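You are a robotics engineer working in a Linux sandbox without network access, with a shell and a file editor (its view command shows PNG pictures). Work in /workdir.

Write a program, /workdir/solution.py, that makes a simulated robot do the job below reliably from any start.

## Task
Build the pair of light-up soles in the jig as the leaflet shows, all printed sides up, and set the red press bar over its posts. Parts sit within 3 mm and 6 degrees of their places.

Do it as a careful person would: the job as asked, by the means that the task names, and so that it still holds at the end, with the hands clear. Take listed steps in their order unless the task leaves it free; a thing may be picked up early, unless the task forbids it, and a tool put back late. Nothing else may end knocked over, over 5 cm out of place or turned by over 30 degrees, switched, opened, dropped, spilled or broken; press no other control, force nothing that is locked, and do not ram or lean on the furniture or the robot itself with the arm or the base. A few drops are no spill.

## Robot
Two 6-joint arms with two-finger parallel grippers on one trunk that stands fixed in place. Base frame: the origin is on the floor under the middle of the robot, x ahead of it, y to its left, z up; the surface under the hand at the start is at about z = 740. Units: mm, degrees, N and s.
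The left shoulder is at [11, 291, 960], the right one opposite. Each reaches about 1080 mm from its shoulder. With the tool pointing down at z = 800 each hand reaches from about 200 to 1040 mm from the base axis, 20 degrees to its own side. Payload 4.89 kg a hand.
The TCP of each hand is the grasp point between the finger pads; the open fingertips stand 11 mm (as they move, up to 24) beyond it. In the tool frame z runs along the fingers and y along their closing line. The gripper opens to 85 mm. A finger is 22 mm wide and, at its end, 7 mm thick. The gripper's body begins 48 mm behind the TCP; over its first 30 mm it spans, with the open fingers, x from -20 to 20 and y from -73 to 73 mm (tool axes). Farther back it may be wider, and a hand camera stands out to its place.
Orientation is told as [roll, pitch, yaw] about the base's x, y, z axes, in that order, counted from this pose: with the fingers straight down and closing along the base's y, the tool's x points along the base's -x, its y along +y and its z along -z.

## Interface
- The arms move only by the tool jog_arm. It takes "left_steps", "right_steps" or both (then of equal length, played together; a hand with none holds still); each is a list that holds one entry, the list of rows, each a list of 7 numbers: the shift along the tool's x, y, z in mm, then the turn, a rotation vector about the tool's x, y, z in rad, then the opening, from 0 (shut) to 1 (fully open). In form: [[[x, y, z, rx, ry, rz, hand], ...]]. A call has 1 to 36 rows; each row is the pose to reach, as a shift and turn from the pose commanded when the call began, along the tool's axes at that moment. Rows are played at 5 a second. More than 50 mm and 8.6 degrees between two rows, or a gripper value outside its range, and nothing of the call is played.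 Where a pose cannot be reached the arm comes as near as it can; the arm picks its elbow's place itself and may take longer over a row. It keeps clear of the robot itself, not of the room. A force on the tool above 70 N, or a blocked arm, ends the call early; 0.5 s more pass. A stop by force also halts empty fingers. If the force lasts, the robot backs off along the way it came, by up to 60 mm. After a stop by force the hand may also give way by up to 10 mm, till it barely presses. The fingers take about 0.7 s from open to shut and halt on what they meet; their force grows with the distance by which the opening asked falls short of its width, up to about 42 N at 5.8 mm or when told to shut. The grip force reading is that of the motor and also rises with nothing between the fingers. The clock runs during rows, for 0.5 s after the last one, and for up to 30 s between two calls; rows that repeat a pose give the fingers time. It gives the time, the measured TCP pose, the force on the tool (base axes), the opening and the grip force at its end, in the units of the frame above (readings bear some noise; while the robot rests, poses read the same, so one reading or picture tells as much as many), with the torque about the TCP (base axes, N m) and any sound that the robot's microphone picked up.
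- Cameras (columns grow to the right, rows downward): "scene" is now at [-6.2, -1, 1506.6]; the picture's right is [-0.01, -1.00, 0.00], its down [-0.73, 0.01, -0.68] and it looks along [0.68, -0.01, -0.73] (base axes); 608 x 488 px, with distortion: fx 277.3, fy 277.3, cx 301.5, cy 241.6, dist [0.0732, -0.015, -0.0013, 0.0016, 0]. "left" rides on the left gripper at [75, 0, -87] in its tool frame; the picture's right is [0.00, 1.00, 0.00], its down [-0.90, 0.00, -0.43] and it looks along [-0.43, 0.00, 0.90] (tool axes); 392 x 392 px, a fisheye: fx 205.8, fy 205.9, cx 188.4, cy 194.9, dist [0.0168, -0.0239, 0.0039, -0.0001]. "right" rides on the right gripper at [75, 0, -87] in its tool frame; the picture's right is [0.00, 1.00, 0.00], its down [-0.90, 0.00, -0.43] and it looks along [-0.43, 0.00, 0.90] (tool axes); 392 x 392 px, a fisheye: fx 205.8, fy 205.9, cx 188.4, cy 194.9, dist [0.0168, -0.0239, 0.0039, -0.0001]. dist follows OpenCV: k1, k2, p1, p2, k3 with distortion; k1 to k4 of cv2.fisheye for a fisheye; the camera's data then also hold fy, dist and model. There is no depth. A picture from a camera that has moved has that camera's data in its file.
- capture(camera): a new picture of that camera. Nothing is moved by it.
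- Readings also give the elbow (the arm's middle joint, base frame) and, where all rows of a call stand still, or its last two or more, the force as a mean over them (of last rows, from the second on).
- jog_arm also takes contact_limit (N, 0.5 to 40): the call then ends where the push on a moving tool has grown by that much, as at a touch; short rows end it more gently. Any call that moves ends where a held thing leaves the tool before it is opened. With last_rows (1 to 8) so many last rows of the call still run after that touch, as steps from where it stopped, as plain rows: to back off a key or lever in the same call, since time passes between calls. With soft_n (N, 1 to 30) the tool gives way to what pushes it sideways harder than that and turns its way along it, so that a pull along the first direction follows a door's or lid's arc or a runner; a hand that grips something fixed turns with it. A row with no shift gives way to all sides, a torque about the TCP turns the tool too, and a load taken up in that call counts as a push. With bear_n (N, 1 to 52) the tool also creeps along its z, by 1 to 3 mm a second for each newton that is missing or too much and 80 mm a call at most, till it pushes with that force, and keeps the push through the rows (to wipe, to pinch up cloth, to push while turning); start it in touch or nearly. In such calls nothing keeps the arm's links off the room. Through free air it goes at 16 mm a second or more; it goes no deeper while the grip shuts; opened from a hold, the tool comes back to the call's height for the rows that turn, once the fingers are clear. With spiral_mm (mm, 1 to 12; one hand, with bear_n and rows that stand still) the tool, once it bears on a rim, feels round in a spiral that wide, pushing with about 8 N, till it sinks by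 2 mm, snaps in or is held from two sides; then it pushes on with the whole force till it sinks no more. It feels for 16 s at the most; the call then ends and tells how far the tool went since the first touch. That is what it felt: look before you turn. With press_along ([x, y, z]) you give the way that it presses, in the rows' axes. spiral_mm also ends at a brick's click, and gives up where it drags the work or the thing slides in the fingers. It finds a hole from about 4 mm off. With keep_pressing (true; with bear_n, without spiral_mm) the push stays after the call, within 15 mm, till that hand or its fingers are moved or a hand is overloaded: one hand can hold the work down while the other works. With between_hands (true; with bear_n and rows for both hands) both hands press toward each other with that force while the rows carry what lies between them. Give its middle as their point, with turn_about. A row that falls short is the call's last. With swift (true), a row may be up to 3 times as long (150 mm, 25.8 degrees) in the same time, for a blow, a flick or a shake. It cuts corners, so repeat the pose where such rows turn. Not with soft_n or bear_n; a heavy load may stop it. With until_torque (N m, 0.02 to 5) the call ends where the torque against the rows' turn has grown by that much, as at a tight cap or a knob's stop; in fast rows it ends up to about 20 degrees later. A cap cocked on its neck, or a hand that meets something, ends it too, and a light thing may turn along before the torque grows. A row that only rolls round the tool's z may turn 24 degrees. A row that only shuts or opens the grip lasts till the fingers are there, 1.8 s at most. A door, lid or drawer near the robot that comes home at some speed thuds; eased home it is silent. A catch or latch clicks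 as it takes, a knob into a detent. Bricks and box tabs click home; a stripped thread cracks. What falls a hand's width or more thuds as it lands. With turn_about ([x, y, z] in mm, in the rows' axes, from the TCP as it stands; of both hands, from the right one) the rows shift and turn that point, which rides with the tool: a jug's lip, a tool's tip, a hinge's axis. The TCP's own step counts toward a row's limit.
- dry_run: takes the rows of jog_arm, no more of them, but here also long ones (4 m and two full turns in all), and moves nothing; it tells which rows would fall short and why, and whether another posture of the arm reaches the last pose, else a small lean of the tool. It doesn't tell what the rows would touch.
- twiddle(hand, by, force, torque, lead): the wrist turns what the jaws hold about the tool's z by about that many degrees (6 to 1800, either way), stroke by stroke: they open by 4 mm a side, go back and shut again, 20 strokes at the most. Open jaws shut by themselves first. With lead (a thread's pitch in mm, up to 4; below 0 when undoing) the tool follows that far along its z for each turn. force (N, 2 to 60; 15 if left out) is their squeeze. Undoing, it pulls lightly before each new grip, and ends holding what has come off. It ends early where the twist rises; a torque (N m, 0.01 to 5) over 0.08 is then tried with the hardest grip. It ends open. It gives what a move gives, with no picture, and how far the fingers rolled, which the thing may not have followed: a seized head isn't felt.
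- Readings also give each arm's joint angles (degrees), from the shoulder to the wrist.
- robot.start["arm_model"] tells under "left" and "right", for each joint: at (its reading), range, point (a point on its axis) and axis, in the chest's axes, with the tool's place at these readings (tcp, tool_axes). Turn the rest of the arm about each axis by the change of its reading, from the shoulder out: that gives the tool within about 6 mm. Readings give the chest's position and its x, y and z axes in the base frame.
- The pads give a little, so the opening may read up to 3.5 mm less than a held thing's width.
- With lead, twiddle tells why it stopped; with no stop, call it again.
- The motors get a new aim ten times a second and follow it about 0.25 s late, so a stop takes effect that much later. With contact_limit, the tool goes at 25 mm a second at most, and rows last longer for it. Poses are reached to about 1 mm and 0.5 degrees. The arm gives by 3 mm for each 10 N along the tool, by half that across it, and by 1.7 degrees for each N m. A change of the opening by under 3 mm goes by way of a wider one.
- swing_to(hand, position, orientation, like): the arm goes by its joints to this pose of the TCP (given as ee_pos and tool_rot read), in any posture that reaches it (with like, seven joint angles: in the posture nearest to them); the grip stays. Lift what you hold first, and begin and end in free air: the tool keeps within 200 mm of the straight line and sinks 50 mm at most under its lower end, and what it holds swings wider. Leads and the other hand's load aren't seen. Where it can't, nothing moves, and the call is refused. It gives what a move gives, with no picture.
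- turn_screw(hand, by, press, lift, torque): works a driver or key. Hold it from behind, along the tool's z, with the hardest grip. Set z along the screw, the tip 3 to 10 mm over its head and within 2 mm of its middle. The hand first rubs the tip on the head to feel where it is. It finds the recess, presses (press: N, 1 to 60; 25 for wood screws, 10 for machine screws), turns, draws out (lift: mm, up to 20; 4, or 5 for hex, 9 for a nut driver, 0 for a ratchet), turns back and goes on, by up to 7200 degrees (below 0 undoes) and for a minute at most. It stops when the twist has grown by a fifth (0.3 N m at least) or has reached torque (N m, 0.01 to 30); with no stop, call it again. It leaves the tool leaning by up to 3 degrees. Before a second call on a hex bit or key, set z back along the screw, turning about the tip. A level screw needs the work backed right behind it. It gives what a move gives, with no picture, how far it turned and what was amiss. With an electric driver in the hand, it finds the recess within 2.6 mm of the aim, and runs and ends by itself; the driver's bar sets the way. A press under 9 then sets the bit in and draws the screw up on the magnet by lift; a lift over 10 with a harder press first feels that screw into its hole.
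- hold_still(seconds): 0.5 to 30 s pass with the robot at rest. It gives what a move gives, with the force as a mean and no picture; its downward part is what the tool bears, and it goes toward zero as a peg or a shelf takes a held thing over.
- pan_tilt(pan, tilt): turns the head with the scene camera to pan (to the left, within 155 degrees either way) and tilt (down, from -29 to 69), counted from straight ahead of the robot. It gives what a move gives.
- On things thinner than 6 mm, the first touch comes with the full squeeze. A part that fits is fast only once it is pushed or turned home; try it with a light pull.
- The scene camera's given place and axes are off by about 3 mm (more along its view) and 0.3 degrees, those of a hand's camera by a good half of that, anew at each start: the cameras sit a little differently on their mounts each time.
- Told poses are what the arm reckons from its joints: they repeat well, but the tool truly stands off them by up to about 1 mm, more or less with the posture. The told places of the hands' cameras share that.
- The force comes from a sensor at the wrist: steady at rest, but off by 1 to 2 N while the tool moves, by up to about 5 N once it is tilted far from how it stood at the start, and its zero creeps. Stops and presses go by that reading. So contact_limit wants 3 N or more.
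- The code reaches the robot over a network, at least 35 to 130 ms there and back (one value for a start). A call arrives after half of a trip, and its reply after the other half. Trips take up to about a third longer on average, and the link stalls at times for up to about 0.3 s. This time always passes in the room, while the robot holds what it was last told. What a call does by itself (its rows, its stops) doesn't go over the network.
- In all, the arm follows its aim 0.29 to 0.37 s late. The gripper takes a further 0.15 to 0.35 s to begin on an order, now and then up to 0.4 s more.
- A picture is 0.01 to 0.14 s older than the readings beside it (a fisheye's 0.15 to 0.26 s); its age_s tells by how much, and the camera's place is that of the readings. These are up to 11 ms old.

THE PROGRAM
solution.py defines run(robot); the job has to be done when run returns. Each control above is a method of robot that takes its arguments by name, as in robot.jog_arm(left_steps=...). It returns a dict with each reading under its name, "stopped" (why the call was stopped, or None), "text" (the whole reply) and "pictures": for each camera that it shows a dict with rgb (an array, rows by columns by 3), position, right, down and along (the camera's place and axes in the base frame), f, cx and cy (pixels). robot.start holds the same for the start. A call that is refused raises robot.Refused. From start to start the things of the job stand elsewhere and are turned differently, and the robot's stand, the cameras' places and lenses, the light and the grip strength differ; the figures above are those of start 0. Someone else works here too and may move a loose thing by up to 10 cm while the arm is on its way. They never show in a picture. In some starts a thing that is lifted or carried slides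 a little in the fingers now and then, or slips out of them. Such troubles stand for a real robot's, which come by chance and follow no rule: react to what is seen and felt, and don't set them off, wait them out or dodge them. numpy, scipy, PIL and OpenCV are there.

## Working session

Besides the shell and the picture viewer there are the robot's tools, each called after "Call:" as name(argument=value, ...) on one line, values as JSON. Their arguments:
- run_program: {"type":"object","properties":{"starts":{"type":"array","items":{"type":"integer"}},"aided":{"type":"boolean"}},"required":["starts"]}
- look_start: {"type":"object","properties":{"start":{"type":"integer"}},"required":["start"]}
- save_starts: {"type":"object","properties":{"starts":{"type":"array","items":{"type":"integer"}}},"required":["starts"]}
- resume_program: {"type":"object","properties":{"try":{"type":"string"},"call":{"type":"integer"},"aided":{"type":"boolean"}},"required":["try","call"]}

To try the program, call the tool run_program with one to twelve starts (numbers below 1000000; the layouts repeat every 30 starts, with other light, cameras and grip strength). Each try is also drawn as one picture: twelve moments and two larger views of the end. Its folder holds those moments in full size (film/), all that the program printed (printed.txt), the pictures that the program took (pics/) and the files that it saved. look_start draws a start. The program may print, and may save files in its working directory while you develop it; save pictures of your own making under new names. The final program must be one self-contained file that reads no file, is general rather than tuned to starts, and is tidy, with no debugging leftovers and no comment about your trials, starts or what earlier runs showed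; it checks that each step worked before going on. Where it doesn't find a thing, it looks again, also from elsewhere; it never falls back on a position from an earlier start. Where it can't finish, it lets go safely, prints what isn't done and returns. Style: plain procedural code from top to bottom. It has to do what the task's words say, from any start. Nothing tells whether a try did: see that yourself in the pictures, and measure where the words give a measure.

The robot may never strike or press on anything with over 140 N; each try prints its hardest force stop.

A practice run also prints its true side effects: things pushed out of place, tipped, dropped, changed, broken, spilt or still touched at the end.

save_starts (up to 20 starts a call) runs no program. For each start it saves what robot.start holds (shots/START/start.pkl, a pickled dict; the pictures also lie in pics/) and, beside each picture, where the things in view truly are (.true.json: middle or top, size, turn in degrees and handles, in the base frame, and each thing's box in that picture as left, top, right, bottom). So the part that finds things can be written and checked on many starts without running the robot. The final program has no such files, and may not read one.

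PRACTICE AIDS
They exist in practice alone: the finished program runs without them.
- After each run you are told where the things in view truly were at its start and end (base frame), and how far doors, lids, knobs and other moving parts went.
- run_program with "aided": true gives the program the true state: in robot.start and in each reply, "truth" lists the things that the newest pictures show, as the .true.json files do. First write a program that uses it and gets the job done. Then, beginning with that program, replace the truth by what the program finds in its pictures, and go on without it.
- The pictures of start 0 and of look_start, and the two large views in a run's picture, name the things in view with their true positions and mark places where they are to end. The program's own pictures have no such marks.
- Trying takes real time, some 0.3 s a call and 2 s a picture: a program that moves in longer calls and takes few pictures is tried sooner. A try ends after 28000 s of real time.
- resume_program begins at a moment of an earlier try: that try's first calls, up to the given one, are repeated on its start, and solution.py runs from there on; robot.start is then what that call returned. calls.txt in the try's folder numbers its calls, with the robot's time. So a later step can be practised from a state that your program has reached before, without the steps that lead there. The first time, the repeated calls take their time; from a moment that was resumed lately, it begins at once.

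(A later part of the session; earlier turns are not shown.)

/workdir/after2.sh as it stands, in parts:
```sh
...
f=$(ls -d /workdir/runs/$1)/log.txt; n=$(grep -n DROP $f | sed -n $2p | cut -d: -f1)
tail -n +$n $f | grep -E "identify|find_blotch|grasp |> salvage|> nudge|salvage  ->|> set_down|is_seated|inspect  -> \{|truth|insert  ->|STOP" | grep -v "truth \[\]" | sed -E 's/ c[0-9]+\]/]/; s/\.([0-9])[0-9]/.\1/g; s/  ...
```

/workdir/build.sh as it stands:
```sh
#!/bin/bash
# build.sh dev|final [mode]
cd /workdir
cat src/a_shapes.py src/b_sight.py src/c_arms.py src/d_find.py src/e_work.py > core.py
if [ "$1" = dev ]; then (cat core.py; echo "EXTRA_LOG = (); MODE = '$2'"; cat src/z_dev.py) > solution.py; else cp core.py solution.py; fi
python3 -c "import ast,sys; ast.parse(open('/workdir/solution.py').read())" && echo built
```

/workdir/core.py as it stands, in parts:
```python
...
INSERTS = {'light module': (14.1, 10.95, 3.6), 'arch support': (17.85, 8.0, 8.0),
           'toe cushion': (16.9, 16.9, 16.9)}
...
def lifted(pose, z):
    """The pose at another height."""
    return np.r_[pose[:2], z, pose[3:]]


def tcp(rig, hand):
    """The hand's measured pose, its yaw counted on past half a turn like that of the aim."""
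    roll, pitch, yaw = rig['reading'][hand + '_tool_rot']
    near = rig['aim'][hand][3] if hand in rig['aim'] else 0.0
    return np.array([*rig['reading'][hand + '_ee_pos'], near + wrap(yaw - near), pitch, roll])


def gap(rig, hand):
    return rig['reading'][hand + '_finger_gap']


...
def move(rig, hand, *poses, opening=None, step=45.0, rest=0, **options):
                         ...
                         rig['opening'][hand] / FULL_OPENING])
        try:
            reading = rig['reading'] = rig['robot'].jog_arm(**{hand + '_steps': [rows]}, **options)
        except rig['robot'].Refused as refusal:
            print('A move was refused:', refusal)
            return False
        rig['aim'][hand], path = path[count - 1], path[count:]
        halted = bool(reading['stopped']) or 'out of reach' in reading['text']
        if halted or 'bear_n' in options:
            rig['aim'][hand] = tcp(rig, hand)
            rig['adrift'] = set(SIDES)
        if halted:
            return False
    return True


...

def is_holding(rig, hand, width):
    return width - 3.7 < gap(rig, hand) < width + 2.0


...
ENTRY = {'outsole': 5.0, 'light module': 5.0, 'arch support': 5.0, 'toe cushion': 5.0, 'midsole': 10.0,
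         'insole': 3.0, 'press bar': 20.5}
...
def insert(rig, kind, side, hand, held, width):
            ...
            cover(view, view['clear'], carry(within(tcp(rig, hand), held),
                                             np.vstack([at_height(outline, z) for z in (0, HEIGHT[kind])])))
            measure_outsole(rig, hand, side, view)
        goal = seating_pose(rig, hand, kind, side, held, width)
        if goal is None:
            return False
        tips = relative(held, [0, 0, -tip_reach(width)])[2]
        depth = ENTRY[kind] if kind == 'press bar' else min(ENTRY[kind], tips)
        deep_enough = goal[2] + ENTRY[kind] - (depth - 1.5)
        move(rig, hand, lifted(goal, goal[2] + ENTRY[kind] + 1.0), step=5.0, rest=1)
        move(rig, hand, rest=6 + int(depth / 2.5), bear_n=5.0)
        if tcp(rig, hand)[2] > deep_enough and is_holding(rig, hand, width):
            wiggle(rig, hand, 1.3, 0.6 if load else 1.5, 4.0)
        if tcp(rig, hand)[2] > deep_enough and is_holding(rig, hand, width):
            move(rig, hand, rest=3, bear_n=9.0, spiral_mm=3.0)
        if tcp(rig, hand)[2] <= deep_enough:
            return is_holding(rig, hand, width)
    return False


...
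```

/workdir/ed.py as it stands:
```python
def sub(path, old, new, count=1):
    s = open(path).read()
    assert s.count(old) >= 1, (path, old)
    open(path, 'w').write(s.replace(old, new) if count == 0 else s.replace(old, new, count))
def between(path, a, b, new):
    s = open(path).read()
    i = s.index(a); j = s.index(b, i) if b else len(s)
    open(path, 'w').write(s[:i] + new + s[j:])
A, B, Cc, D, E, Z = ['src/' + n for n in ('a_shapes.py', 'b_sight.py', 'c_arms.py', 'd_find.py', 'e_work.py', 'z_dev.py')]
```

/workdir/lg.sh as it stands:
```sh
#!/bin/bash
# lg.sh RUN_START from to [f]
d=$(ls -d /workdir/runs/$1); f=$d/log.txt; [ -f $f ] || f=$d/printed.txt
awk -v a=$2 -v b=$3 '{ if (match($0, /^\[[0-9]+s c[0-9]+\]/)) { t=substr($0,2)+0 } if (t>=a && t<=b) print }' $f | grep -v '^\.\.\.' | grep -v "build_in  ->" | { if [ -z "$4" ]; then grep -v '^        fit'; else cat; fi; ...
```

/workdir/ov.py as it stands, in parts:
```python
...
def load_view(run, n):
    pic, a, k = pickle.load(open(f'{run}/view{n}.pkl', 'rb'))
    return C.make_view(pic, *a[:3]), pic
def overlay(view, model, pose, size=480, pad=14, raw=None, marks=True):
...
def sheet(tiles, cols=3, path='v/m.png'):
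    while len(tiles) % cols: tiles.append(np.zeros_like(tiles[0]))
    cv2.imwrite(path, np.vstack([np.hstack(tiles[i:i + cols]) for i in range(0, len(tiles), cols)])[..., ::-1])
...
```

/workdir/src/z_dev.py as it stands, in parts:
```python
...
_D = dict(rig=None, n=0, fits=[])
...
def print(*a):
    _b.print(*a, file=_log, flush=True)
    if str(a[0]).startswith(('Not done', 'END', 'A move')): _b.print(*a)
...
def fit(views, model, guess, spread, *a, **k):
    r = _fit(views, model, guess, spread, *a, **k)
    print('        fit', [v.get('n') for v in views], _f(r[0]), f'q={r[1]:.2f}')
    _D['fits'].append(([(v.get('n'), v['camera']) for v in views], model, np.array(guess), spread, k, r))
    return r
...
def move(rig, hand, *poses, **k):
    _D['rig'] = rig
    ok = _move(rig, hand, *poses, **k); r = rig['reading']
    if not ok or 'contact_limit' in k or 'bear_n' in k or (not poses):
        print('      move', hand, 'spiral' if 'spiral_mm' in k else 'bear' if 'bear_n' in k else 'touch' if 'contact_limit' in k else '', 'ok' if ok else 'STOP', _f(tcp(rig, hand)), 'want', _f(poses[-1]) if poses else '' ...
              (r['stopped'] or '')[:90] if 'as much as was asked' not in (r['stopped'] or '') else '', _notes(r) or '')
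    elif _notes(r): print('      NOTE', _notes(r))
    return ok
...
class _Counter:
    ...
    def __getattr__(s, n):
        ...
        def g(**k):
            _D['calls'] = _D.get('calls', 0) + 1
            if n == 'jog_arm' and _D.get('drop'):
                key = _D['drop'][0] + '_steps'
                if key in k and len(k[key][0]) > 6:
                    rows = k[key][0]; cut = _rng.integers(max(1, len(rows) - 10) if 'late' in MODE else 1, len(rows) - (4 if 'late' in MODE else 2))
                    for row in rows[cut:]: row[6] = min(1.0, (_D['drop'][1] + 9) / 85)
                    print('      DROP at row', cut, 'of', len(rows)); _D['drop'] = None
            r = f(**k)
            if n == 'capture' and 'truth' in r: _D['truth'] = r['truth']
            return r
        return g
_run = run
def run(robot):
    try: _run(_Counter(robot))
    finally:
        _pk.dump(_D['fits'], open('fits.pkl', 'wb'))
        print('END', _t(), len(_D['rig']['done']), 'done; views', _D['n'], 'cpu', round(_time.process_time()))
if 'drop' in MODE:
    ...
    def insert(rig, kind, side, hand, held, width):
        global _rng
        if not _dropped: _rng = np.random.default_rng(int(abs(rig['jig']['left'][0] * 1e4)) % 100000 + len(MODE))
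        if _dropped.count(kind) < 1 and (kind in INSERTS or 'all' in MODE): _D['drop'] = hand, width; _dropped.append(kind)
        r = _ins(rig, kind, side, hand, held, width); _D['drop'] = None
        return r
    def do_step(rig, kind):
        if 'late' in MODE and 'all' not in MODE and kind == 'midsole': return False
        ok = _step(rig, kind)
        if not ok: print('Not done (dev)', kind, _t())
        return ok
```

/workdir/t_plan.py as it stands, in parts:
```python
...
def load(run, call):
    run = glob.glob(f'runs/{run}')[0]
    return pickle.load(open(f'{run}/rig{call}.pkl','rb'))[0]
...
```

```bash
cd /workdir && python3 - <<'EOF'
from ed import *
sub(E, """        deep_enough = goal[2] + ENTRY[kind] - (depth - 1.5)
        move(rig, hand, lifted(goal, goal[2] + ENTRY[kind] + 1.0), step=5.0, rest=1)
        move(rig, hand, rest=6 + int(depth / 2.5), bear_n=5.0)
        if tcp(rig, hand)[2] > deep_enough and is_holding(rig, hand, width):
""", """        bottom = goal[2] + ENTRY[kind] - depth
        deep_enough = bottom + np.clip(0.55 * depth, 1.5, 2.75)
        move(rig, hand, lifted(goal, goal[2] + ENTRY[kind] + 1.0), step=5.0, rest=1)
        move(rig, hand, rest=6 + int(depth / 2.5), bear_n=5.0)
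        if tcp(rig, hand)[2] > bottom + 1.5 and is_holding(rig, hand, width):
""")
sub(E, """def is_holding(rig, hand, width):
    return width - 3.7 < gap(rig, hand) < width + 2.0
""", """def is_holding(rig, hand, width):
    return width - 3.7 < gap(rig, hand) < width + 2.0 and 'left the tool' not in (rig['reading']['stopped'] or '')
""")
sub(Z, """            if n == 'capture' and 'truth' in r: _D['truth'] = r['truth']
""", """            if n == 'capture' and 'truth' in r:
                _D['truth'] = r['truth']; T = r['truth']; T = T['things'] if isinstance(T, dict) else T
                J = _D['rig']['jig'].get('left') if _D['rig'] else None
                for t in T if J is not None else []:
                    d = np.array(t['centre'][:2]) - J[:2]
                    if abs(d[0]) < 100 and abs(d[1]) < 130: _D.setdefault('latest', {})[t['name'], bool(d[1] > 0) or 'bar' in t['name']] = (t['centre'], t['yaw'] + 90, t['tilt'])
""")
sub(Z, """        print('END',""", """        print('LATEST', _D.get('latest'))
        print('END',""")
sub(Z, """(kind in INSERTS or 'all' in MODE)""", """((kind in INSERTS) != ('big' in MODE) or 'all' in MODE)""")
sub(Z, """'late' in MODE and 'all' not in MODE and kind""", """'late' in MODE and 'all' not in MODE and 'big' not in MODE and kind""")
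sub(Z, """        ok = _step(rig, kind)
""", """        ok = _step(rig, kind)
""")
EOF
cat > judge.py <<'EOF'
"""judge.py RUN : last known truth of the parts over the jig (aided logs); prints what is off"""
import re, glob, sys, ast, numpy as np
P = {'light module': (-53.7, 758), 'arch support': (-10.9, 758), 'toe cushion': (39.9, 758), 'outsole': (0, 757), 'midsole': (0, 760), 'insole': (0, 766)}
for d in sorted(glob.glob(f'runs/{sys.argv[1]}_*'), key=lambda p: int(p.split('start')[1])):
    l = [l for l in open(d + '/log.txt') if l.startswith('LATEST')]
    T = ast.literal_eval(l[0][7:]) or {}
    soles = {s: v[0] for (n, s), v in T.items() if 'outsole' in n}; out = []; worst = np.zeros(4); n = 0
    for (name, s), (c, yaw, tilt) in T.items():
        k = next((k for k in P if k in name), None)
        if k is None or s not in soles: continue
        period = {'light module': 180, 'arch support': 180, 'toe cushion': 1e-3}.get(k, 360)
        e = np.array([np.linalg.norm(np.array(c[:2]) - soles[s][:2] - [P[k][0], 0]), abs(c[2] - P[k][1]), abs((yaw + period / 2) % period - period / 2), min(tilt, 180 - tilt) if k in ('arch support', 'toe cushion') else tilt])
        n += 1; worst = np.maximum(worst, e)
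        if (e > (2.6, 1.5, 4, 3)).any(): out.append((name, c, yaw, tilt))
    print(d[5:], n, 'parts; worst', worst.round(1), out)
EOF
./build.sh dev drop_big; grep -n "stopped" start0/*.json start0/*.txt 2>/dev/null | head -3; python3 -c "
import pickle,glob
s=pickle.load(open(sorted(glob.glob('shots/*/start.pkl'))[0],'rb')); print([k for k in s.keys()])"
```

```text
built
['stopped', 'text', 't', 'left_ee_pos', 'left_tool_rot', 'left_contact_force', 'left_wrist_torque', 'left_finger_gap', 'left_finger_force', 'left_joint angles', 'left_elbow', 'right_ee_pos', 'right_tool_rot', 'right_contact_force', 'right_wrist_torque', 'right_finger_gap', 'right_finger_force', 'right_joint angles', 'right_elbow', 'chest position', 'chest axes', 'head pan, tilt', 'pictures', 'arm_model']
```

```bash
cd /workdir && python3 - <<'EOF'
from ed import *
sub(E, """ < width + 2.0 and 'left the tool' not in (rig['reading']['stopped'] or '')
""", """ < width + 2.0
""")
sub(Cc, """        if halted or 'bear_n' in options:
""", """        if 'left the tool' in reading['text']:  # let the fingers show whether they are empty
            rig['reading'] = rig['robot'].hold_still(seconds=0.5)
        if halted or 'bear_n' in options:
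""")
sub(Z, """            if n == 'capture' and 'truth' in r:
""", """            if 'left the tool' in r.get('text', ''): print('      left the tool', r['left_ee_pos'], r['right_ee_pos'], r['left_finger_gap'], r['right_finger_gap'])
            if n == 'capture' and 'truth' in r:
""")
EOF
./build.sh dev drop_big
```

```text
built
```

Call:
run_program(starts=[120,121,122,123,124,125,126,127,128,129], aided=true)

```text
start 120: the program ran to its end; ended at 749 s after 519 calls; force stops 0; side effects: none; picture: runs/020_start120/film.png
truly, at the start (base frame, mm): left outsole middle [746.0, -147.0, 749.0], turned -100.0 degrees; light module middle [838.0, 73.0, 746.0], turned 161.0 degrees; arch support middle [765.0, -350.0, 746.0], turned -150.0 degrees; toe cushion middle [782.0, -6.0, 746.0], turned -85.0 degrees; left midsole middle [574.0, 403.0, 759.0], turned -109.0 degrees; left insole middle [639.0, -348.0, 758.0], turned -95.0 degrees; right outsole middle [767.0, 232.0, 749.0], turned -112.0 degrees; light module middle [769.0, 394.0, 746.0], turned -139.0 degrees; arch support middle [927.0, -232.0, 746.0], turned 124.0 degrees; toe cushion middle [942.0, -307.0, 746.0], turned -72.0 degrees; right midsole middle [644.0, -255.0, 759.0], turned -92.0 degrees; right insole middle [602.0, 492.0, 758.0], turned -106.0 degrees; press bar middle [699.0, -503.0, 752.0], turned -34.0 degrees; wooden rest middle [639.0, -301.0, 748.0], turned -93.0 degrees
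truly, at the end (base frame, mm): left outsole middle [665.0, 102.0, 757.0], turned -90.0 degrees; light module middle [611.0, -2.0, 758.0], turned 91.0 degrees; arch support middle [654.0, 102.0, 758.0], turned -90.0 degrees; toe cushion middle [786.0, -7.0, 746.0], turned -95.0 degrees; left midsole middle [574.0, 403.0, 759.0], turned -109.0 degrees; left insole middle [639.0, -348.0, 758.0], turned -95.0 degrees; right outsole middle [665.0, -3.0, 757.0], turned -90.0 degrees; light module middle [611.0, 101.0, 758.0], turned -90.0 degrees; arch support middle [652.0, -2.0, 761.0], turned 90.0 degrees; toe cushion middle [942.0, -307.0, 746.0], turned -72.0 degrees; right midsole middle [644.0, -255.0, 759.0], turned -92.0 degrees; right insole middle [602.0, 492.0, 758.0], turned -106.0 degrees; press bar middle [699.0, -503.0, 752.0], turned -34.0 degrees; wooden rest middle [585.0, 448.0, 748.0], turned -108.0 degrees; wooden rest middle [639.0, -301.0, 748.0], turned -93.0 degrees
Not done (dev) arch support [746s c518]
Not done: right arch support, left toe cushion, right toe cushion, left midsole, right midsole, left insole, right insole, press bar
END [749s c519] 5 done; views 191 cpu 43

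start 121: the program ran to its end; ended at 797 s after 457 calls; force stops 0; side effects: none; picture: runs/020_start121/film.png
truly, at the start (base frame, mm): left outsole middle [654.0, -45.0, 749.0], turned -74.0 degrees; light module middle [494.0, 234.0, 746.0], turned 177.0 degrees; arch support middle [732.0, -183.0, 746.0], turned 91.0 degrees; toe cushion middle [883.0, -123.0, 746.0], turned -37.0 degrees; left midsole middle [532.0, 480.0, 759.0], turned -99.0 degrees; left insole middle [593.0, -263.0, 758.0], turned -87.0 degrees; right outsole middle [705.0, 353.0, 749.0], turned -99.0 degrees; light module middle [692.0, 441.0, 746.0], turned 42.0 degrees; arch support middle [759.0, -236.0, 746.0], turned 75.0 degrees; toe cushion middle [936.0, -237.0, 746.0], turned -54.0 degrees; right midsole middle [585.0, -171.0, 759.0], turned -84.0 degrees; right insole middle [545.0, 572.0, 758.0], turned -96.0 degrees; press bar middle [684.0, -387.0, 752.0], turned -164.0 degrees; leaflet middle [944.0, 207.0, 873.0], turned -88.0 degrees; wooden rest middle [586.0, -217.0, 748.0], turned -85.0 degrees; wooden rest middle [536.0, 526.0, 748.0], turned -98.0 degrees
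truly, at the end (base frame, mm): left outsole middle [615.0, 202.0, 757.0], turned -90.0 degrees; left insole middle [614.0, 202.0, 766.0], turned -90.0 degrees; right outsole middle [616.0, 97.0, 757.0], turned -90.0 degrees; right insole middle [615.0, 98.0, 766.0], turned -90.0 degrees; press bar middle [570.0, 149.0, 780.0], turned -90.0 degrees; wooden rest middle [536.0, 527.0, 748.0], turned -98.0 degrees
END [797s c457] 13 done; views 91 cpu 33

start 122: the program ran to its end; ended at 1238 s after 590 calls; force stops 0; side effects: none; picture: runs/020_start122/film.png
truly, at the start (base frame, mm): left outsole middle [608.0, -70.0, 749.0], turned -96.0 degrees; light module middle [438.0, 491.0, 746.0], turned -94.0 degrees; arch support middle [796.0, -63.0, 746.0], turned 107.0 degrees; toe cushion middle [756.0, -163.0, 746.0], turned -14.0 degrees; left midsole middle [728.0, 308.0, 759.0], turned -81.0 degrees; left insole middle [611.0, -293.0, 758.0], turned -87.0 degrees; right outsole middle [417.0, 220.0, 749.0], turned -93.0 degrees; light module middle [730.0, 51.0, 746.0], turned 86.0 degrees; arch support middle [734.0, 135.0, 746.0], turned -62.0 degrees; toe cushion middle [802.0, -257.0, 746.0], turned -123.0 degrees; right midsole middle [605.0, -200.0, 759.0], turned -84.0 degrees; right insole middle [711.0, 399.0, 758.0], turned -78.0 degrees; press bar middle [563.0, -377.0, 752.0], turned -178.0 degrees; wooden rest middle [717.0, 353.0, 748.0], turned -79.0 degrees; wooden rest middle [605.0, -247.0, 748.0], turned -86.0 degrees; leaflet middle [950.0, 91.0, 873.0], turned -92.0 degrees
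truly, at the end (base frame, mm): left outsole middle [616.0, 153.0, 757.0], turned -90.0 degrees; light module middle [562.0, 152.0, 758.0], turned -89.0 degrees; arch support middle [605.0, 152.0, 758.0], turned 90.0 degrees; toe cushion middle [756.0, -163.0, 746.0], turned -14.0 degrees; left midsole middle [728.0, 308.0, 759.0], turned -81.0 degrees; left insole middle [611.0, -293.0, 758.0], turned -87.0 degrees; right outsole middle [615.0, 47.0, 757.0], turned -90.0 degrees; light module middle [562.0, 48.0, 758.0], turned 90.0 degrees; arch support middle [605.0, 48.0, 758.0], turned -91.0 degrees; toe cushion middle [802.0, -257.0, 746.0], turned -123.0 degrees; right midsole middle [605.0, -200.0, 759.0], turned -84.0 degrees; right insole middle [711.0, 399.0, 758.0], turned -78.0 degrees; press bar middle [563.0, -377.0, 752.0], turned -178.0 degrees; wooden rest middle [717.0, 353.0, 748.0], turned -79.0 degrees
Not done (dev) arch support [1235s c589]
Not done: left arch support, left toe cushion, right toe cushion, left midsole, right midsole, left insole, right insole, press bar
END [1238s c590] 5 done; views 165 cpu 44

start 123: the program ran to its end; ended at 1053 s after 604 calls; force stops 0; side effects: none; picture: runs/020_start123/film.png
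truly, at the start (base frame, mm): left outsole middle [556.0, -99.0, 749.0], turned -90.0 degrees; light module middle [794.0, 212.0, 746.0], turned -88.0 degrees; arch support middle [735.0, 94.0, 746.0], turned 21.0 degrees; toe cushion middle [828.0, -303.0, 746.0], turned -17.0 degrees; left midsole middle [660.0, 454.0, 759.0], turned -60.0 degrees; left insole middle [549.0, -302.0, 758.0], turned -85.0 degrees; right outsole middle [585.0, 306.0, 749.0], turned 106.0 degrees; light module middle [726.0, 289.0, 746.0], turned -100.0 degrees; arch support middle [798.0, 106.0, 746.0], turned -1.0 degrees; toe cushion middle [520.0, -421.0, 746.0], turned 142.0 degrees; right midsole middle [538.0, -210.0, 759.0], turned -82.0 degrees; right insole middle [611.0, 533.0, 758.0], turned -57.0 degrees; press bar middle [759.0, -97.0, 752.0], turned 91.0 degrees; wooden rest middle [540.0, -256.0, 748.0], turned -83.0 degrees; leaflet middle [943.0, 138.0, 873.0], turned -90.0 degrees
truly, at the end (base frame, mm): left outsole middle [616.0, 152.0, 757.0], turned -90.0 degrees; left insole middle [615.0, 152.0, 766.0], turned -90.0 degrees; right outsole middle [616.0, 47.0, 757.0], turned -90.0 degrees; right midsole middle [615.0, 47.0, 760.0], turned -90.0 degrees; right insole middle [616.0, 47.0, 766.0], turned -90.0 degrees; press bar middle [570.0, 101.0, 780.0], turned -90.0 degrees; wooden rest middle [633.0, 492.0, 748.0], turned -58.0 degrees; wooden rest middle [540.0, -256.0, 748.0], turned -83.0 degrees
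END [1052s c604] 13 done; views 105 cpu 32

start 124: the program ran to its end; ended at 925 s after 514 calls; force stops 0; side effects: none; picture: runs/020_start124/film.png
truly, at the start (base frame, mm): left outsole middle [660.0, 25.0, 749.0], turned 94.0 degrees; light module middle [851.0, 360.0, 746.0], turned 66.0 degrees; arch support middle [835.0, -14.0, 746.0], turned -147.0 degrees; toe cushion middle [926.0, -105.0, 746.0], turned 85.0 degrees; left midsole middle [633.0, 549.0, 759.0], turned -91.0 degrees; left insole middle [666.0, -192.0, 758.0], turned -72.0 degrees; right outsole middle [531.0, 394.0, 749.0], turned -114.0 degrees; light module middle [884.0, 562.0, 746.0], turned -18.0 degrees; arch support middle [878.0, 143.0, 746.0], turned -9.0 degrees; toe cushion middle [628.0, -381.0, 746.0], turned 4.0 degrees; right midsole middle [634.0, -104.0, 759.0], turned -69.0 degrees; right insole middle [632.0, 642.0, 758.0], turned -88.0 degrees; press bar middle [640.0, -297.0, 752.0], turned 1.0 degrees; wooden rest middle [647.0, -149.0, 748.0], turned -70.0 degrees
truly, at the end (base frame, mm): left outsole middle [716.0, 252.0, 757.0], turned -90.0 degrees; left insole middle [715.0, 252.0, 766.0], turned -90.0 degrees; right outsole middle [715.0, 147.0, 757.0], turned -90.0 degrees; right insole middle [716.0, 148.0, 766.0], turned -90.0 degrees; press bar middle [670.0, 200.0, 780.0], turned -90.0 degrees; wooden rest middle [631.0, 598.0, 748.0], turned -90.0 degrees
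END [925s c514] 13 done; views 97 cpu 27

start 125: the program ran to its end; ended at 903 s after 477 calls; force stops 0; side effects: none; picture: runs/020_start125/film.png
truly, at the start (base frame, mm): left outsole middle [644.0, -123.0, 749.0], turned -103.0 degrees; light module middle [919.0, 365.0, 746.0], turned 22.0 degrees; arch support middle [773.0, -221.0, 746.0], turned 108.0 degrees; toe cushion middle [846.0, -61.0, 746.0], turned 3.0 degrees; left midsole middle [617.0, 386.0, 759.0], turned -94.0 degrees; left insole middle [616.0, -352.0, 758.0], turned -81.0 degrees; right outsole middle [570.0, 252.0, 749.0], turned 95.0 degrees; light module middle [789.0, 316.0, 746.0], turned -11.0 degrees; arch support middle [783.0, -100.0, 746.0], turned 130.0 degrees; toe cushion middle [839.0, -330.0, 746.0], turned 111.0 degrees; right midsole middle [599.0, -261.0, 759.0], turned -78.0 degrees; right insole middle [621.0, 478.0, 758.0], turned -91.0 degrees; press bar middle [724.0, -513.0, 752.0], turned -26.0 degrees; wooden rest middle [605.0, -307.0, 748.0], turned -79.0 degrees; wooden rest middle [616.0, 432.0, 748.0], turned -92.0 degrees
truly, at the end (base frame, mm): left outsole middle [715.0, 103.0, 757.0], turned -90.0 degrees; left insole middle [714.0, 102.0, 766.0], turned -90.0 degrees; right outsole middle [715.0, -3.0, 757.0], turned -90.0 degrees; right insole middle [715.0, -3.0, 766.0], turned -90.0 degrees; press bar middle [670.0, 50.0, 780.0], turned 90.0 degrees; wooden rest middle [616.0, 432.0, 748.0], turned -92.0 degrees; wooden rest middle [605.0, -307.0, 748.0], turned -79.0 degrees
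END [903s c477] 13 done; views 90 cpu 26

start 126: the program ran to its end; ended at 658 s after 400 calls; force stops 0; side effects: none; picture: runs/020_start126/film.png
truly, at the start (base frame, mm): left outsole middle [597.0, 18.0, 749.0], turned -98.0 degrees; light module middle [680.0, 371.0, 746.0], turned -115.0 degrees; arch support middle [738.0, 24.0, 746.0], turned -53.0 degrees; toe cushion middle [836.0, -72.0, 746.0], turned -176.0 degrees; left midsole middle [487.0, 501.0, 759.0], turned -80.0 degrees; left insole middle [569.0, -195.0, 758.0], turned -102.0 degrees; right outsole middle [462.0, 360.0, 749.0], turned 103.0 degrees; light module middle [643.0, 613.0, 746.0], turned 148.0 degrees; arch support middle [746.0, -202.0, 746.0], turned 124.0 degrees; toe cushion middle [824.0, -215.0, 746.0], turned 60.0 degrees; right midsole middle [586.0, -104.0, 759.0], turned -99.0 degrees; right insole middle [468.0, 592.0, 758.0], turned -77.0 degrees; press bar middle [665.0, -344.0, 752.0], turned 28.0 degrees; wooden rest middle [574.0, -149.0, 748.0], turned -101.0 degrees; leaflet middle [949.0, 181.0, 873.0], turned -90.0 degrees; wooden rest middle [474.0, 546.0, 748.0], turned -78.0 degrees
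truly, at the end (base frame, mm): left outsole middle [615.0, 252.0, 757.0], turned -90.0 degrees; light module middle [562.0, 148.0, 758.0], turned -89.0 degrees; arch support middle [604.0, 251.0, 758.0], turned -90.0 degrees; toe cushion middle [656.0, 148.0, 758.0], turned 170.0 degrees; left midsole middle [556.0, 360.0, 743.0], turned -84.0 degrees; left insole middle [569.0, -195.0, 758.0], turned -102.0 degrees; right outsole middle [616.0, 147.0, 757.0], turned -90.0 degrees; light module middle [561.0, 252.0, 758.0], turned 90.0 degrees; arch support middle [605.0, 148.0, 758.0], turned 90.0 degrees; toe cushion middle [656.0, 251.0, 758.0], turned 60.0 degrees; right midsole middle [615.0, 148.0, 760.0], turned -90.0 degrees; right insole middle [468.0, 592.0, 758.0], turned -77.0 degrees; press bar middle [665.0, -344.0, 752.0], turned 28.0 degrees; wooden rest middle [474.0, 545.0, 748.0], turned -78.0 degrees; green last middle [620.0, -870.0, 773.0], turned -102.0 degrees
Not done (dev) midsole [653s c399]
Not done: left midsole, left insole, right insole, press bar
END [658s c400] 9 done; views 118 cpu 38

start 127: the program ran to its end; ended at 801 s after 503 calls; force stops 0; side effects: none; picture: runs/020_start127/film.png
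truly, at the start (base frame, mm): left outsole middle [613.0, -114.0, 749.0], turned -110.0 degrees; light module middle [925.0, 420.0, 746.0], turned 139.0 degrees; arch support middle [811.0, -36.0, 746.0], turned -49.0 degrees; toe cushion middle [870.0, -179.0, 746.0], turned -83.0 degrees; left midsole middle [680.0, 441.0, 759.0], turned -68.0 degrees; left insole middle [572.0, -337.0, 758.0], turned -84.0 degrees; right outsole middle [745.0, 274.0, 749.0], turned -93.0 degrees; light module middle [784.0, 116.0, 746.0], turned 28.0 degrees; arch support middle [834.0, -94.0, 746.0], turned -13.0 degrees; toe cushion middle [849.0, 132.0, 746.0], turned 11.0 degrees; right midsole middle [560.0, -244.0, 759.0], turned -81.0 degrees; right insole middle [643.0, 526.0, 758.0], turned -65.0 degrees; press bar middle [690.0, -438.0, 752.0], turned 178.0 degrees; wooden rest middle [563.0, -291.0, 748.0], turned -83.0 degrees; wooden rest middle [659.0, 482.0, 748.0], turned -66.0 degrees
truly, at the end (base frame, mm): left outsole middle [665.0, 152.0, 757.0], turned -90.0 degrees; left midsole middle [665.0, 152.0, 760.0], turned -90.0 degrees; left insole middle [665.0, 152.0, 766.0], turned -90.0 degrees; right outsole middle [666.0, 47.0, 757.0], turned -90.0 degrees; right insole middle [665.0, 48.0, 766.0], turned -90.0 degrees; press bar middle [660.0, -187.0, 761.0], turned -126.0 degrees; wooden rest middle [659.0, 482.0, 748.0], turned -66.0 degrees; wooden rest middle [563.0, -291.0, 748.0], turned -82.0 degrees
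Not done (dev) press bar [797s c502]
Not done: press bar
END [801s c503] 12 done; views 136 cpu 45

start 128: the program ran to its end; ended at 733 s after 422 calls; force stops 0; side effects: none; picture: runs/020_start128/film.png
truly, at the start (base frame, mm): left outsole middle [550.0, -77.0, 749.0], turned -108.0 degrees; light module middle [735.0, 278.0, 746.0], turned 39.0 degrees; arch support middle [495.0, 62.0, 746.0], turned -150.0 degrees; toe cushion middle [719.0, -132.0, 746.0], turned -37.0 degrees; left midsole middle [560.0, 436.0, 759.0], turned -106.0 degrees; left insole middle [543.0, -292.0, 758.0], turned -85.0 degrees; right outsole middle [529.0, 268.0, 749.0], turned -82.0 degrees; light module middle [676.0, 264.0, 746.0], turned 161.0 degrees; arch support middle [782.0, -307.0, 746.0], turned 86.0 degrees; toe cushion middle [622.0, -455.0, 746.0], turned 125.0 degrees; right midsole middle [533.0, -200.0, 759.0], turned -82.0 degrees; right insole middle [583.0, 526.0, 758.0], turned -103.0 degrees; press bar middle [640.0, -390.0, 752.0], turned 0.0 degrees; wooden rest middle [535.0, -246.0, 748.0], turned -84.0 degrees; leaflet middle [926.0, 29.0, 873.0], turned -95.0 degrees
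truly, at the end (base frame, mm): left outsole middle [615.0, 152.0, 757.0], turned -90.0 degrees; left insole middle [615.0, 152.0, 766.0], turned -90.0 degrees; right outsole middle [615.0, 47.0, 757.0], turned -90.0 degrees; right insole middle [615.0, 47.0, 766.0], turned -90.0 degrees; press bar middle [570.0, 100.0, 780.0], turned 90.0 degrees; wooden rest middle [569.0, 481.0, 748.0], turned -104.0 degrees; wooden rest middle [537.0, -250.0, 748.0], turned -84.0 degrees
END [733s c422] 13 done; views 81 cpu 25

start 129: the program ran to its end; ended at 928 s after 516 calls; force stops 0; side effects: none; picture: runs/020_start129/film.png
truly, at the start (base frame, mm): left outsole middle [551.0, -27.0, 749.0], turned -118.0 degrees; light module middle [873.0, 462.0, 746.0], turned -61.0 degrees; arch support middle [775.0, -175.0, 746.0], turned -41.0 degrees; toe cushion middle [953.0, -189.0, 746.0], turned 47.0 degrees; left midsole middle [683.0, 510.0, 759.0], turned -75.0 degrees; left insole middle [597.0, -268.0, 758.0], turned -108.0 degrees; right outsole middle [736.0, 364.0, 749.0], turned 108.0 degrees; light module middle [814.0, 247.0, 746.0], turned 99.0 degrees; arch support middle [876.0, -165.0, 746.0], turned 61.0 degrees; toe cushion middle [801.0, -234.0, 746.0], turned 163.0 degrees; right midsole middle [623.0, -179.0, 759.0], turned -105.0 degrees; right insole middle [657.0, 599.0, 758.0], turned -72.0 degrees; press bar middle [651.0, -385.0, 752.0], turned -14.0 degrees; wooden rest middle [607.0, -223.0, 748.0], turned -106.0 degrees; leaflet middle [971.0, 143.0, 873.0], turned -90.0 degrees
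truly, at the end (base frame, mm): left outsole middle [666.0, 203.0, 757.0], turned -90.0 degrees; left insole middle [665.0, 203.0, 766.0], turned -90.0 degrees; right outsole middle [666.0, 97.0, 757.0], turned -90.0 degrees; right insole middle [665.0, 97.0, 766.0], turned -89.0 degrees; press bar middle [620.0, 151.0, 780.0], turned 90.0 degrees; wooden rest middle [667.0, 554.0, 748.0], turned -73.0 degrees
END [928s c516] 13 done; views 102 cpu 28
```

```bash
cd /workdir && grep -nE "arch support" runs/020_start122/log.txt | grep -E "is_seated|insert|press_home" | cut -c1-120 | head -20; n=$(grep -n "is_seated \[[a-z]* arch support [a-z]*\] -> False" runs/020_start122/log.txt | head -1 | cut -d: -f1); sed -n "$((n-22)),$((n+1))p" runs/020_start122/log.txt | sed -E 's/ T \[[^]]*\]//' | cut -c1-200
```

```text
156:[246s c149] > insert [ arch support left right (0.09 -0.1 -30.43 0.07 -9.31 -1.74) 16.00] {}
178:[297s c177]   press_home [right arch support left] -> False 
179:[297s c177]   is_seated [right arch support left] -> False 
200:[319s c189] > insert [ arch support left left (-0.13 -0.29 -30.21 0.02 -0.66 0.51) 16.00] {}
234:[429s c223] > insert [ arch support left left (-0.35 0.14 -29.84 0.25 -0.22 0.17) 16.00] {}
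268:[539s c257] > insert [ arch support left left (0.17 0.16 -30.21 0.04 0.07 0.07) 16.00] {}
306:[648s c291] > insert [ arch support left left (0.52 0.34 -30.35 0.16 -0.01 0.11) 16.00] {}
340:[757s c325] > insert [ arch support left left (-0.29 0.15 -30.63 -0.25 -0.22 -0.18) 16.00] {}
374:[868s c359] > insert [ arch support right left (0.04 0.18 -30.26 0.16 -0.13 0.02) 16.00] {}
383:[888s c373]   press_home [left arch support right] -> True 
385:[888s c373]   is_seated [left arch support right] -> True 
        fit [37] (0.57 -0.46 -30.49 0 -9.26 0.04) q=0.81
[250s c151]   measure_held [right arch support left] -> (0.57 -0.46 -30.49 0 -9.26 0.04) 
        fit [37] (614.3 151.94 748.52 0.04 0.05 0) q=0.83
      move right bear ok (606.9 152 782.7 0 9.2 0.2) want  F [0.7, 0.5, 5.7] gap 16.0  
[254s c153]   insert  -> True 
      move right  ok (606.9 151.9 782.8 0 9.2 0.1) want  F [-0.1, 0.5, -0.5] gap 20.0  
        fit [38] (602.57 151.37 754.21 -0.15 0.92 -0.04) q=0.86
      move right touch STOP (602.9 151.9 792.4 0.1 0.3 -0.1) want (602.57 151.37 785.3 0.04 0 0) F [-0.3, 1.2, 0.2] gap 2.0  
      move right bear ok (603.2 151.9 792.1 0.1 0.3 0) want (603.4 151.34 792.4 0.04 0 0) F [-0.7, 0.0, 5.7] gap 0.0  
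      move right bear ok (604.2 152.1 792 -0 -0.3 0.2) want (603.2 151.9 792.1 0.1 0.3 0) F [2.4, 3.2, 4.0] gap 0.0  
      left the tool [430.2, 559.5, 1019.8] [603.1, 151.5, 797.0] 85.1 1.6
      move right  STOP (603.1 151.7 797.1 0.1 -0.2 0.1) want (602.57 151.37 808.3 0.04 0 0) F [-0.4, 0.6, -0.4] gap 1.6  
      move right touch STOP (602.3 151 792.4 -0 0.2 0.1) want (602.57 151.37 785.3 0.04 0 0) F [-0.2, 0.6, -0.4] gap 1.3  
      move right bear ok (603.1 151.4 792.4 0.1 0.2 0.1) want (603.4 151.34 792.4 0.04 0 0) F [-0.4, 1.1, 4.4] gap 0.4  
      left the tool [430.1, 559.5, 1019.9] [603.9, 150.4, 792.2] 85.1 1.3
      move right bear STOP (603.9 150.3 792.2 -0 0.4 0.1) want (603.1 151.4 792.4 0.1 0.2 0.1) F [-0.7, 0.7, -0.1] gap 1.6  
      move right touch STOP (602.9 150.7 792.1 -0 -0.1 0.2) want (602.57 151.37 785.3 0.04 0 0) F [-0.2, 0.8, -0.2] gap 1.3  
      move right bear ok (603.6 151.1 792.1 -0 -0.1 0.3) want (603.4 151.34 792.1 0.04 0 0) F [-0.4, 0.3, 4.8] gap 0.7  
      move right bear ok (604.2 151.8 791.9 -0 -0.2 0.3) want (603.6 151.1 792.1 -0 -0.1 0.3) F [2.2, 2.6, 4.1] gap 0.0  
      left the tool [430.5, 559.7, 1019.5] [603.4, 150.6, 802.1] 85.1 1.6
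      move right  STOP (602.8 150.8 801.7 -0 0 0.1) want (604.2 151.8 845 -0 -0.2 0.3) F [-0.1, 0.6, -0.1] gap 1.6  
[297s c177]   press_home [right arch support left] -> False 
[297s c177]   is_seated [right arch support left] -> False 
        truth [('arch supp', [602.0, 152.0, 760.0], 180.0, 9), ('arch supp', [734.0, 135.0, 746.0], 28.0, 0)]
```

```bash
cd /workdir && grep -nE "arch support|left the tool" runs/020_start120/log.txt | grep -E "is_seated|insert|press_home|left the" | cut -c1-120 | head -20; n=$(grep -n "is_seated \[[a-z]* arch support [a-z]*\] -> False" runs/020_start120/log.txt | head -1 | cut -d: -f1); sed -n "$((n-22)),$((n+1))p" runs/020_start120/log.txt | sed -E 's/ T \[[^]]*\]//' | cut -c1-200
```

```text
152:[237s c140] > insert [ arch support left right (-0.27 0.23 -30.42 -179.91 0.12 0) 16.00] {}
166:[264s c155]   press_home [right arch support left] -> True 
168:[264s c155]   is_seated [right arch support left] -> True 
183:[277s c163] > insert [ arch support right right (-0.18 0.44 -30.47 0.06 -13.92 -3.94) 16.00] {}
201:      left the tool [430.1, 559.8, 1019.8] [656.0, -2.6, 799.8] 85.1 2.0
206:[325s c189]   press_home [right arch support right] -> False 
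207:[325s c189]   is_seated [right arch support right] -> False 
        fit [36] (-5.91 0.14 -24.52 -0.03 -13.93 0.28) q=0.45
        fit [36] (-5.94 0.13 -24.48 -0.03 -13.93 0.28) q=0.45
        fit [36] (3.7 -0.26 -35.32 0 -13.89 0.07) q=0.77
        fit [36] (-5.67 0.2 -24.93 -0.03 -13.94 0.14) q=0.40
[280s c165]   measure_held [right arch support right] -> (3.7 -0.26 -35.32 0 -13.89 0.07) 
        fit [36] (666.73 -3.5 747.95 0.36 0.02 -0) q=0.80
      move right bear ok (659.1 -3 786.3 0.2 13.9 0) want  F [-1.7, -0.3, 6.5] gap 15.8  
[284s c167]   insert  -> True 
      move right  ok (659.1 -3 786.5 0.2 13.9 0) want  F [-0.1, 0.3, 0.6] gap 20.5  
        fit [37] (654.2 -2.94 755.54 0.28 1.2 -0.2) q=0.65
      move right touch STOP (654.1 -2.6 792.1 0.3 0.3 0) want (654.2 -2.94 784.7 0.36 0 0) F [0.2, -0.2, 1.0] gap 2.6  
      move right bear ok (656 -3 791.8 0.2 0.3 0) want (655.83 -2.97 792.1 0.36 0 0) F [0.4, -0.1, 3.2] gap 2.6  
      move right bear ok (656 -2.9 791.7 0.3 0.1 0) want (656 -3 791.8 0.2 0.3 0) F [0.3, 0.7, 4.4] gap 1.7  
      move right touch STOP (653.8 -3.4 792 0.3 0.1 0) want (654.2 -2.94 784.7 0.36 0 0) F [-0.1, -0.2, 1.2] gap 2.3  
      move right bear ok (655.8 -2.6 791.8 0.3 0.1 0) want (655.83 -2.97 792 0.36 0 0) F [-0.7, -0.7, 3.6] gap 2.3  
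      move right bear ok (655.6 -2.3 791.6 0.2 0 0.2) want (655.8 -2.6 791.8 0.3 0.1 0) F [-0.2, 1.7, 5.2] gap 0.0  
      left the tool [430.1, 559.8, 1019.8] [656.0, -2.6, 799.8] 85.1 2.0
      move right  STOP (655.7 -2.4 800.4 0.2 -0.1 0.2) want (654.2 -2.94 807.7 0.36 0 0) F [0.0, -0.1, -0.1] gap 2.0  
      move right touch STOP (653.8 -3.2 791.9 0.2 0 0.2) want (654.2 -2.94 784.7 0.36 0 0) F [0.6, -0.5, 0.5] gap 1.7  
      move right bear ok (655.8 -3.6 791.7 0.2 0 0.2) want (655.83 -2.97 791.9 0.36 0 0) F [0.1, -0.4, 4.3] gap 0.0  
      move right bear ok (656.4 -3 791.7 0.1 0 -0.2) want (655.8 -3.6 791.7 0.2 0 0.2) F [2.9, -0.2, 4.7] gap 1.7  
[325s c189]   press_home [right arch support right] -> False 
[325s c189]   is_seated [right arch support right] -> False 
        truth [('arch supp', [654.0, 102.0, 758.0], 0.0, 0), ('arch supp', [652.0, -3.0, 761.0], 181.0, 10)]
```

```bash
cd /workdir && sed -n 140,156p runs/020_start122/log.txt | sed -E 's/ T \[[^]]*\]//; s/ kind=.*//' | cut -c1-170; echo; sed -n 169,183p runs/020_start120/log.txt | sed -E 's/ T \[[^]]*\]//; s/ kind=.*//' | cut -c1-170
```

```text
        fit [34] (614.89 47.09 748.66 -0.44 -0.01 -0) q=0.78
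[233s c141]   is_seated [right light module right] -> True 
        truth [('light mod', [561.0, 152.0, 758.0], 1.0, 0), ('light mod', [562.0, 48.0, 758.0], 180.0, 0)]
[233s c141] > inspect [ arch support (792.15 -64.85 740 15 0 0)] {}
        fit [35] (795.99 -63.79 739.12 17.01 -0.02 -0) q=0.71
        fit [35] (796.65 -63.49 734.24 16.63 4.41 -0.81) q=0.79
        fit [35] (796.9 -65.52 741.39 16.52 -7.07 -9.17) q=0.90
        fit [35] (796.67 -65.65 741.81 16.58 -5.98 -9.53) q=0.88
[237s c143]   identify [arch support] -> [left (796.9 -65.52 741.39 16.52 -7.07 -9.17)] 
        truth [('arch supp', [796.0, -63.0, 746.0], 197.0, 0), ('arch supp', [734.0, 135.0, 746.0], 28.0, 0)]
[237s c143]   inspect  -> {hand=right grip=(0 0 30.28 0 0 0) width=16.00 opening=25.00 direct=True cost=11.84
        fit [35, 36] (797.61 -63.33 738.07 16.72 -9.21 -1.44) q=0.67
        fit [36] (797.65 -63.22 738.11 16.72 -9.2 -1.44) q=0.68
      move right touch ok (797.6 -63.4 768.6 16.7 0.1 0.3) want (797.61 -63.33 768.35 16.72 0 0) F [-0.7, 0.7, -0.4] gap 25.2  
      move right  ok (797.6 -63.4 768.5 16.7 0.1 0.3) want  F [-0.3, 0.5, -0.4] gap 16.0  
[246s c149]   grasp [] -> (0.09 -0.1 -30.43 0.07 -9.31 -1.74) 
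[246s c149] > insert [ arch support left right (0.09 -0.1 -30.43 0.07 -9.31 -1.74) 16.00] {}

        truth [('arch supp', [654.0, 102.0, 758.0], 0.0, 0), ('arch supp', [927.0, -232.0, 746.0], 214.0, 0)]
[264s c155] > inspect [ arch support (924.15 -232.85 740 15 0 0)] {}
        fit [34] (928.79 -232.16 738.91 33.48 0.04 -0.14) q=0.65
        fit [34] (931.18 -232.01 735.35 34.15 -4.58 -4) q=0.76
        fit [34] (923.23 -233.45 748.49 31.97 -6.3 -2.17) q=0.73
        fit [34] (921.83 -233.31 750.29 31.37 -4.84 0.8) q=0.73
[267s c157]   identify [arch support] -> [left (923.23 -233.45 748.49 31.97 -6.3 -2.17)] 
        truth [('arch supp', [654.0, 102.0, 758.0], 0.0, 0), ('arch supp', [927.0, -232.0, 746.0], 214.0, 0)]
[267s c157]   inspect  -> {hand=right grip=(0 0 30.28 0 0 0) width=16.00 opening=25.00 direct=True cost=9.89
        fit [34, 35] (928.23 -232.51 740.73 33.03 -13.82 -3.84) q=0.63
        fit [35] (928.18 -232.64 740.71 33.06 -13.9 -3.82) q=0.70
      move right touch ok (928.7 -232.8 771.3 33 0.1 0.1) want (928.23 -232.51 771.02 33.03 0 0) F [0.0, 0.2, 0.4] gap 25.1  
      move right  ok (928.7 -232.8 771.2 33 0.1 0.1) want  F [0.2, 0.4, 0.1] gap 15.8  
[277s c163]   grasp [] -> (-0.18 0.44 -30.47 0.06 -13.92 -3.94) 
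[277s c163] > insert [ arch support right right (-0.18 0.44 -30.47 0.06 -13.92 -3.94) 16.00] {}
```

```bash
cd /workdir && W=190 ./lg.sh 020_start122 298 430 | grep -v "> inspect" | sed -E 's/\.([0-9])[0-9]/.\1/g; s/ kind=.*//; s/want.*F \[/F [/; s/: it sank.*//' | head -40; grep "truth \[('arch" runs/020_start122/log.txt | cut -c1-130 | uniq | head -12
```

```text
[299s c179]   identify [arch support] -> [left (718.6 135.8 757.8 26.6 2.5 6.6)] 
        truth [('arch supp', [603.0, 152.0, 760.0], 179.0, 9), ('arch supp', [734.0, 135.0, 746.0], 28.0, 0)]
[309s c183]   identify [arch support] -> [left (733.9 137 742.0 27.5 -1.1 3.1)] 
        truth [('arch supp', [603.0, 152.0, 760.0], 179.0, 9), ('arch supp', [734.0, 135.0, 746.0], 28.0, 0)]
[309s c183]   inspect  -> {hand=left grip=(0 0 30.2 0 0 0) width=16.0 opening=21.0 direct=True cost=22.4
      move left touch ok (734 136.7 770.8 27.5 -0.1 0.1) F [-0.6, -0.1, 0.5] gap 21.2  
      move left  ok (734.1 136.8 770.9 27.5 -0.1 0.1) F [-0.7, 0.1, 0.7] gap 16.0  
[319s c189]   grasp [] -> (-0.1 -0.2 -30.2 0.0 -0.6 0.5) 
[319s c189] > insert [ arch support left left (-0.1 -0.2 -30.2 0.0 -0.6 0.5) 16.0] {}
[322s c191]   measure_held [left arch support left] -> (-0.4 0.7 -30.0 0 -0.8 -0.0) 
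      move left bear ok (605.9 152.1 794.6 -0.2 0.6 0.1) F [-1.2, 0.3, 5.6] gap 16.0  
      move left bear ok (605.4 152.8 794.7 0.1 0.9 0) F [-0.8, 0.4, 3.9] gap 16.0  
      move left spiral ok (604.7 155.9 794.4 0 0.9 -0.2) F [-2.9, -0.4, 10.0] gap 16.0  ['the left tool went since the first touch: [-0.6, 3.1, -0.1]']
[350s c197]   measure_held [left arch support left] -> (-0.6 0.7 -29.9 0.0 -0.9 -0.1) 
      move left bear ok (606.1 152.4 794.5 -0 0.9 0.3) F [-1.3, 0.4, 5.6] gap 16.0  
      move left bear ok (605.1 152.9 794.5 -0.1 0.9 0.2) F [-1.0, -0.1, 6.1] gap 16.0  
      move left spiral ok (605 155.9 794.5 -0.5 0.8 -0.1) F [-3.1, -0.9, 9.8] gap 16.0  ['the left tool went since the first touch: [-0.3, 2.9, -0.2]']
[377s c203]   measure_held [left arch support left] -> (-0.7 0.7 -29.8 0 -1.0 -0.0) 
      move left bear ok (605.6 152.4 794.3 0.5 1 0.2) F [-0.9, 0.1, 5.4] gap 16.0  
      move left bear ok (604.9 152.8 794.3 0.6 1 0.2) F [-1.0, 0.2, 5.4] gap 16.0  
      move left spiral ok (604.7 155.8 794.3 0.1 0.9 0.2) F [-1.8, -1.2, 7.7] gap 16.0  ['the left tool went since the first touch: [-0.5, 2.9, -0.1]']
[403s c207]   insert  -> False 
[403s c207] > set_down [ left arch support left (733.9 137 742.0 27.5 -1.1 3.1) (-0.1 -0.2 -30.2 0.0 -0.6 0.5) 16.0] {}
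      move left touch STOP (790.6 200.8 770.9 0.1 0.8 0.2) F [-1.0, -0.4, 2.1] gap 16.0  
      move left  ok (790.6 200.8 771 -0.4 0.8 0.2) F [-0.8, -0.3, 1.0] gap 23.2  
[414s c213]   set_down  -> (790 200 740 -0.1 0 0) 
[419s c217]   identify [arch support] -> [left (789.9 202.2 739.9 -0.3 0.0 -0)] 
        truth [('arch supp', [604.0, 152.0, 758.0], 180.0, 0), ('arch supp', [790.0, 201.0, 746.0], 0.0, 0)]
[419s c217]   inspect  -> {hand=left grip=(0 0 30.2 0 0 0) width=16.0 opening=25.0 direct=True cost=6.6
      move left touch ok (790.3 202 770.1 -0.2 0.2 -0.2) F [-0.6, 0.1, 0.9] gap 25.2  
      move left  ok (790.3 202 770.2 -0.8 0.2 -0.2) F [-0.7, 0.0, 0.9] gap 16.0  
[429s c223]   grasp [] -> (-0.3 0.1 -29.8 0.2 -0.2 0.1) 
[429s c223] > insert [ arch support left left (-0.3 0.1 -29.8 0.2 -0.2 0.1) 16.0] {}
        truth [('arch supp', [796.0, -63.0, 746.0], 197.0, 0), ('arch supp', [734.0, 135.0, 746.0], 28.0, 0)]
        truth [('arch supp', [602.0, 152.0, 760.0], 180.0, 9), ('arch supp', [734.0, 135.0, 746.0], 28.0, 0)]
        truth [('arch supp', [603.0, 152.0, 760.0], 179.0, 9), ('arch supp', [734.0, 135.0, 746.0], 28.0, 0)]
        truth [('arch supp', [604.0, 152.0, 758.0], 180.0, 0), ('arch supp', [790.0, 201.0, 746.0], 0.0, 0)]
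        truth [('arch supp', [604.0, 152.0, 758.0], 180.0, 0), ('arch supp', [570.0, 300.0, 746.0], 0.0, 0)]
        truth [('arch supp', [605.0, 152.0, 758.0], 180.0, 0), ('arch supp', [470.0, 259.0, 746.0], 0.0, 0)]
        truth [('arch supp', [605.0, 152.0, 758.0], 180.0, 0), ('arch supp', [450.0, 160.0, 746.0], 0.0, 0)]
        truth [('arch supp', [605.0, 152.0, 758.0], 180.0, 0), ('arch supp', [450.0, 60.0, 746.0], 0.0, 0)]
        truth [('arch supp', [605.0, 152.0, 758.0], 180.0, 0), ('arch supp', [605.0, 48.0, 758.0], -1.0, 0)]
```

```bash
cd /workdir && python3 - <<'EOF'
import pickle, cv2, numpy as np, ov
tiles=[]
for run,n in (('runs/020_start122',35),('runs/020_start122',36),('runs/020_start120',34),('runs/020_start120',35)):
    fits=pickle.load(open(run+'/fits.pkl','rb')); v,_=ov.load_view(run,n)
    f=[f for f in fits if f[0][-1][0]==n][0]; v['camera']=f[0][-1][1]
    truth={'runs/020_start122':[796,-63.3,740,17,0,0],'runs/020_start120':[927.5,-232,740,34,0,0]}[run]
    p,q=ov.C.fit([v],f[1],truth,ov.C.LYING); print(p.round(1),q)
    tiles+= [ov.overlay(v,f[1],p,size=380,marks=False)]
    tiles+= [ov.overlay(v,f[1],p,size=380)]
ov.sheet(tiles[::2]+tiles[1::2],4)
EOF
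```

```text
[796.  -63.8 739.2  16.8  -0.   -0. ] 0.7144485207915019
[ 7.959e+02 -6.340e+01  7.403e+02  1.790e+01 -1.000e-01 -0.000e+00] 0.7177377911001892
[ 9.287e+02 -2.322e+02  7.390e+02  3.370e+01  0.000e+00 -1.000e-01] 0.6476933003768014
[ 928.3 -231.8  739.6   33.3    0.     0. ] 0.732903230265931
```

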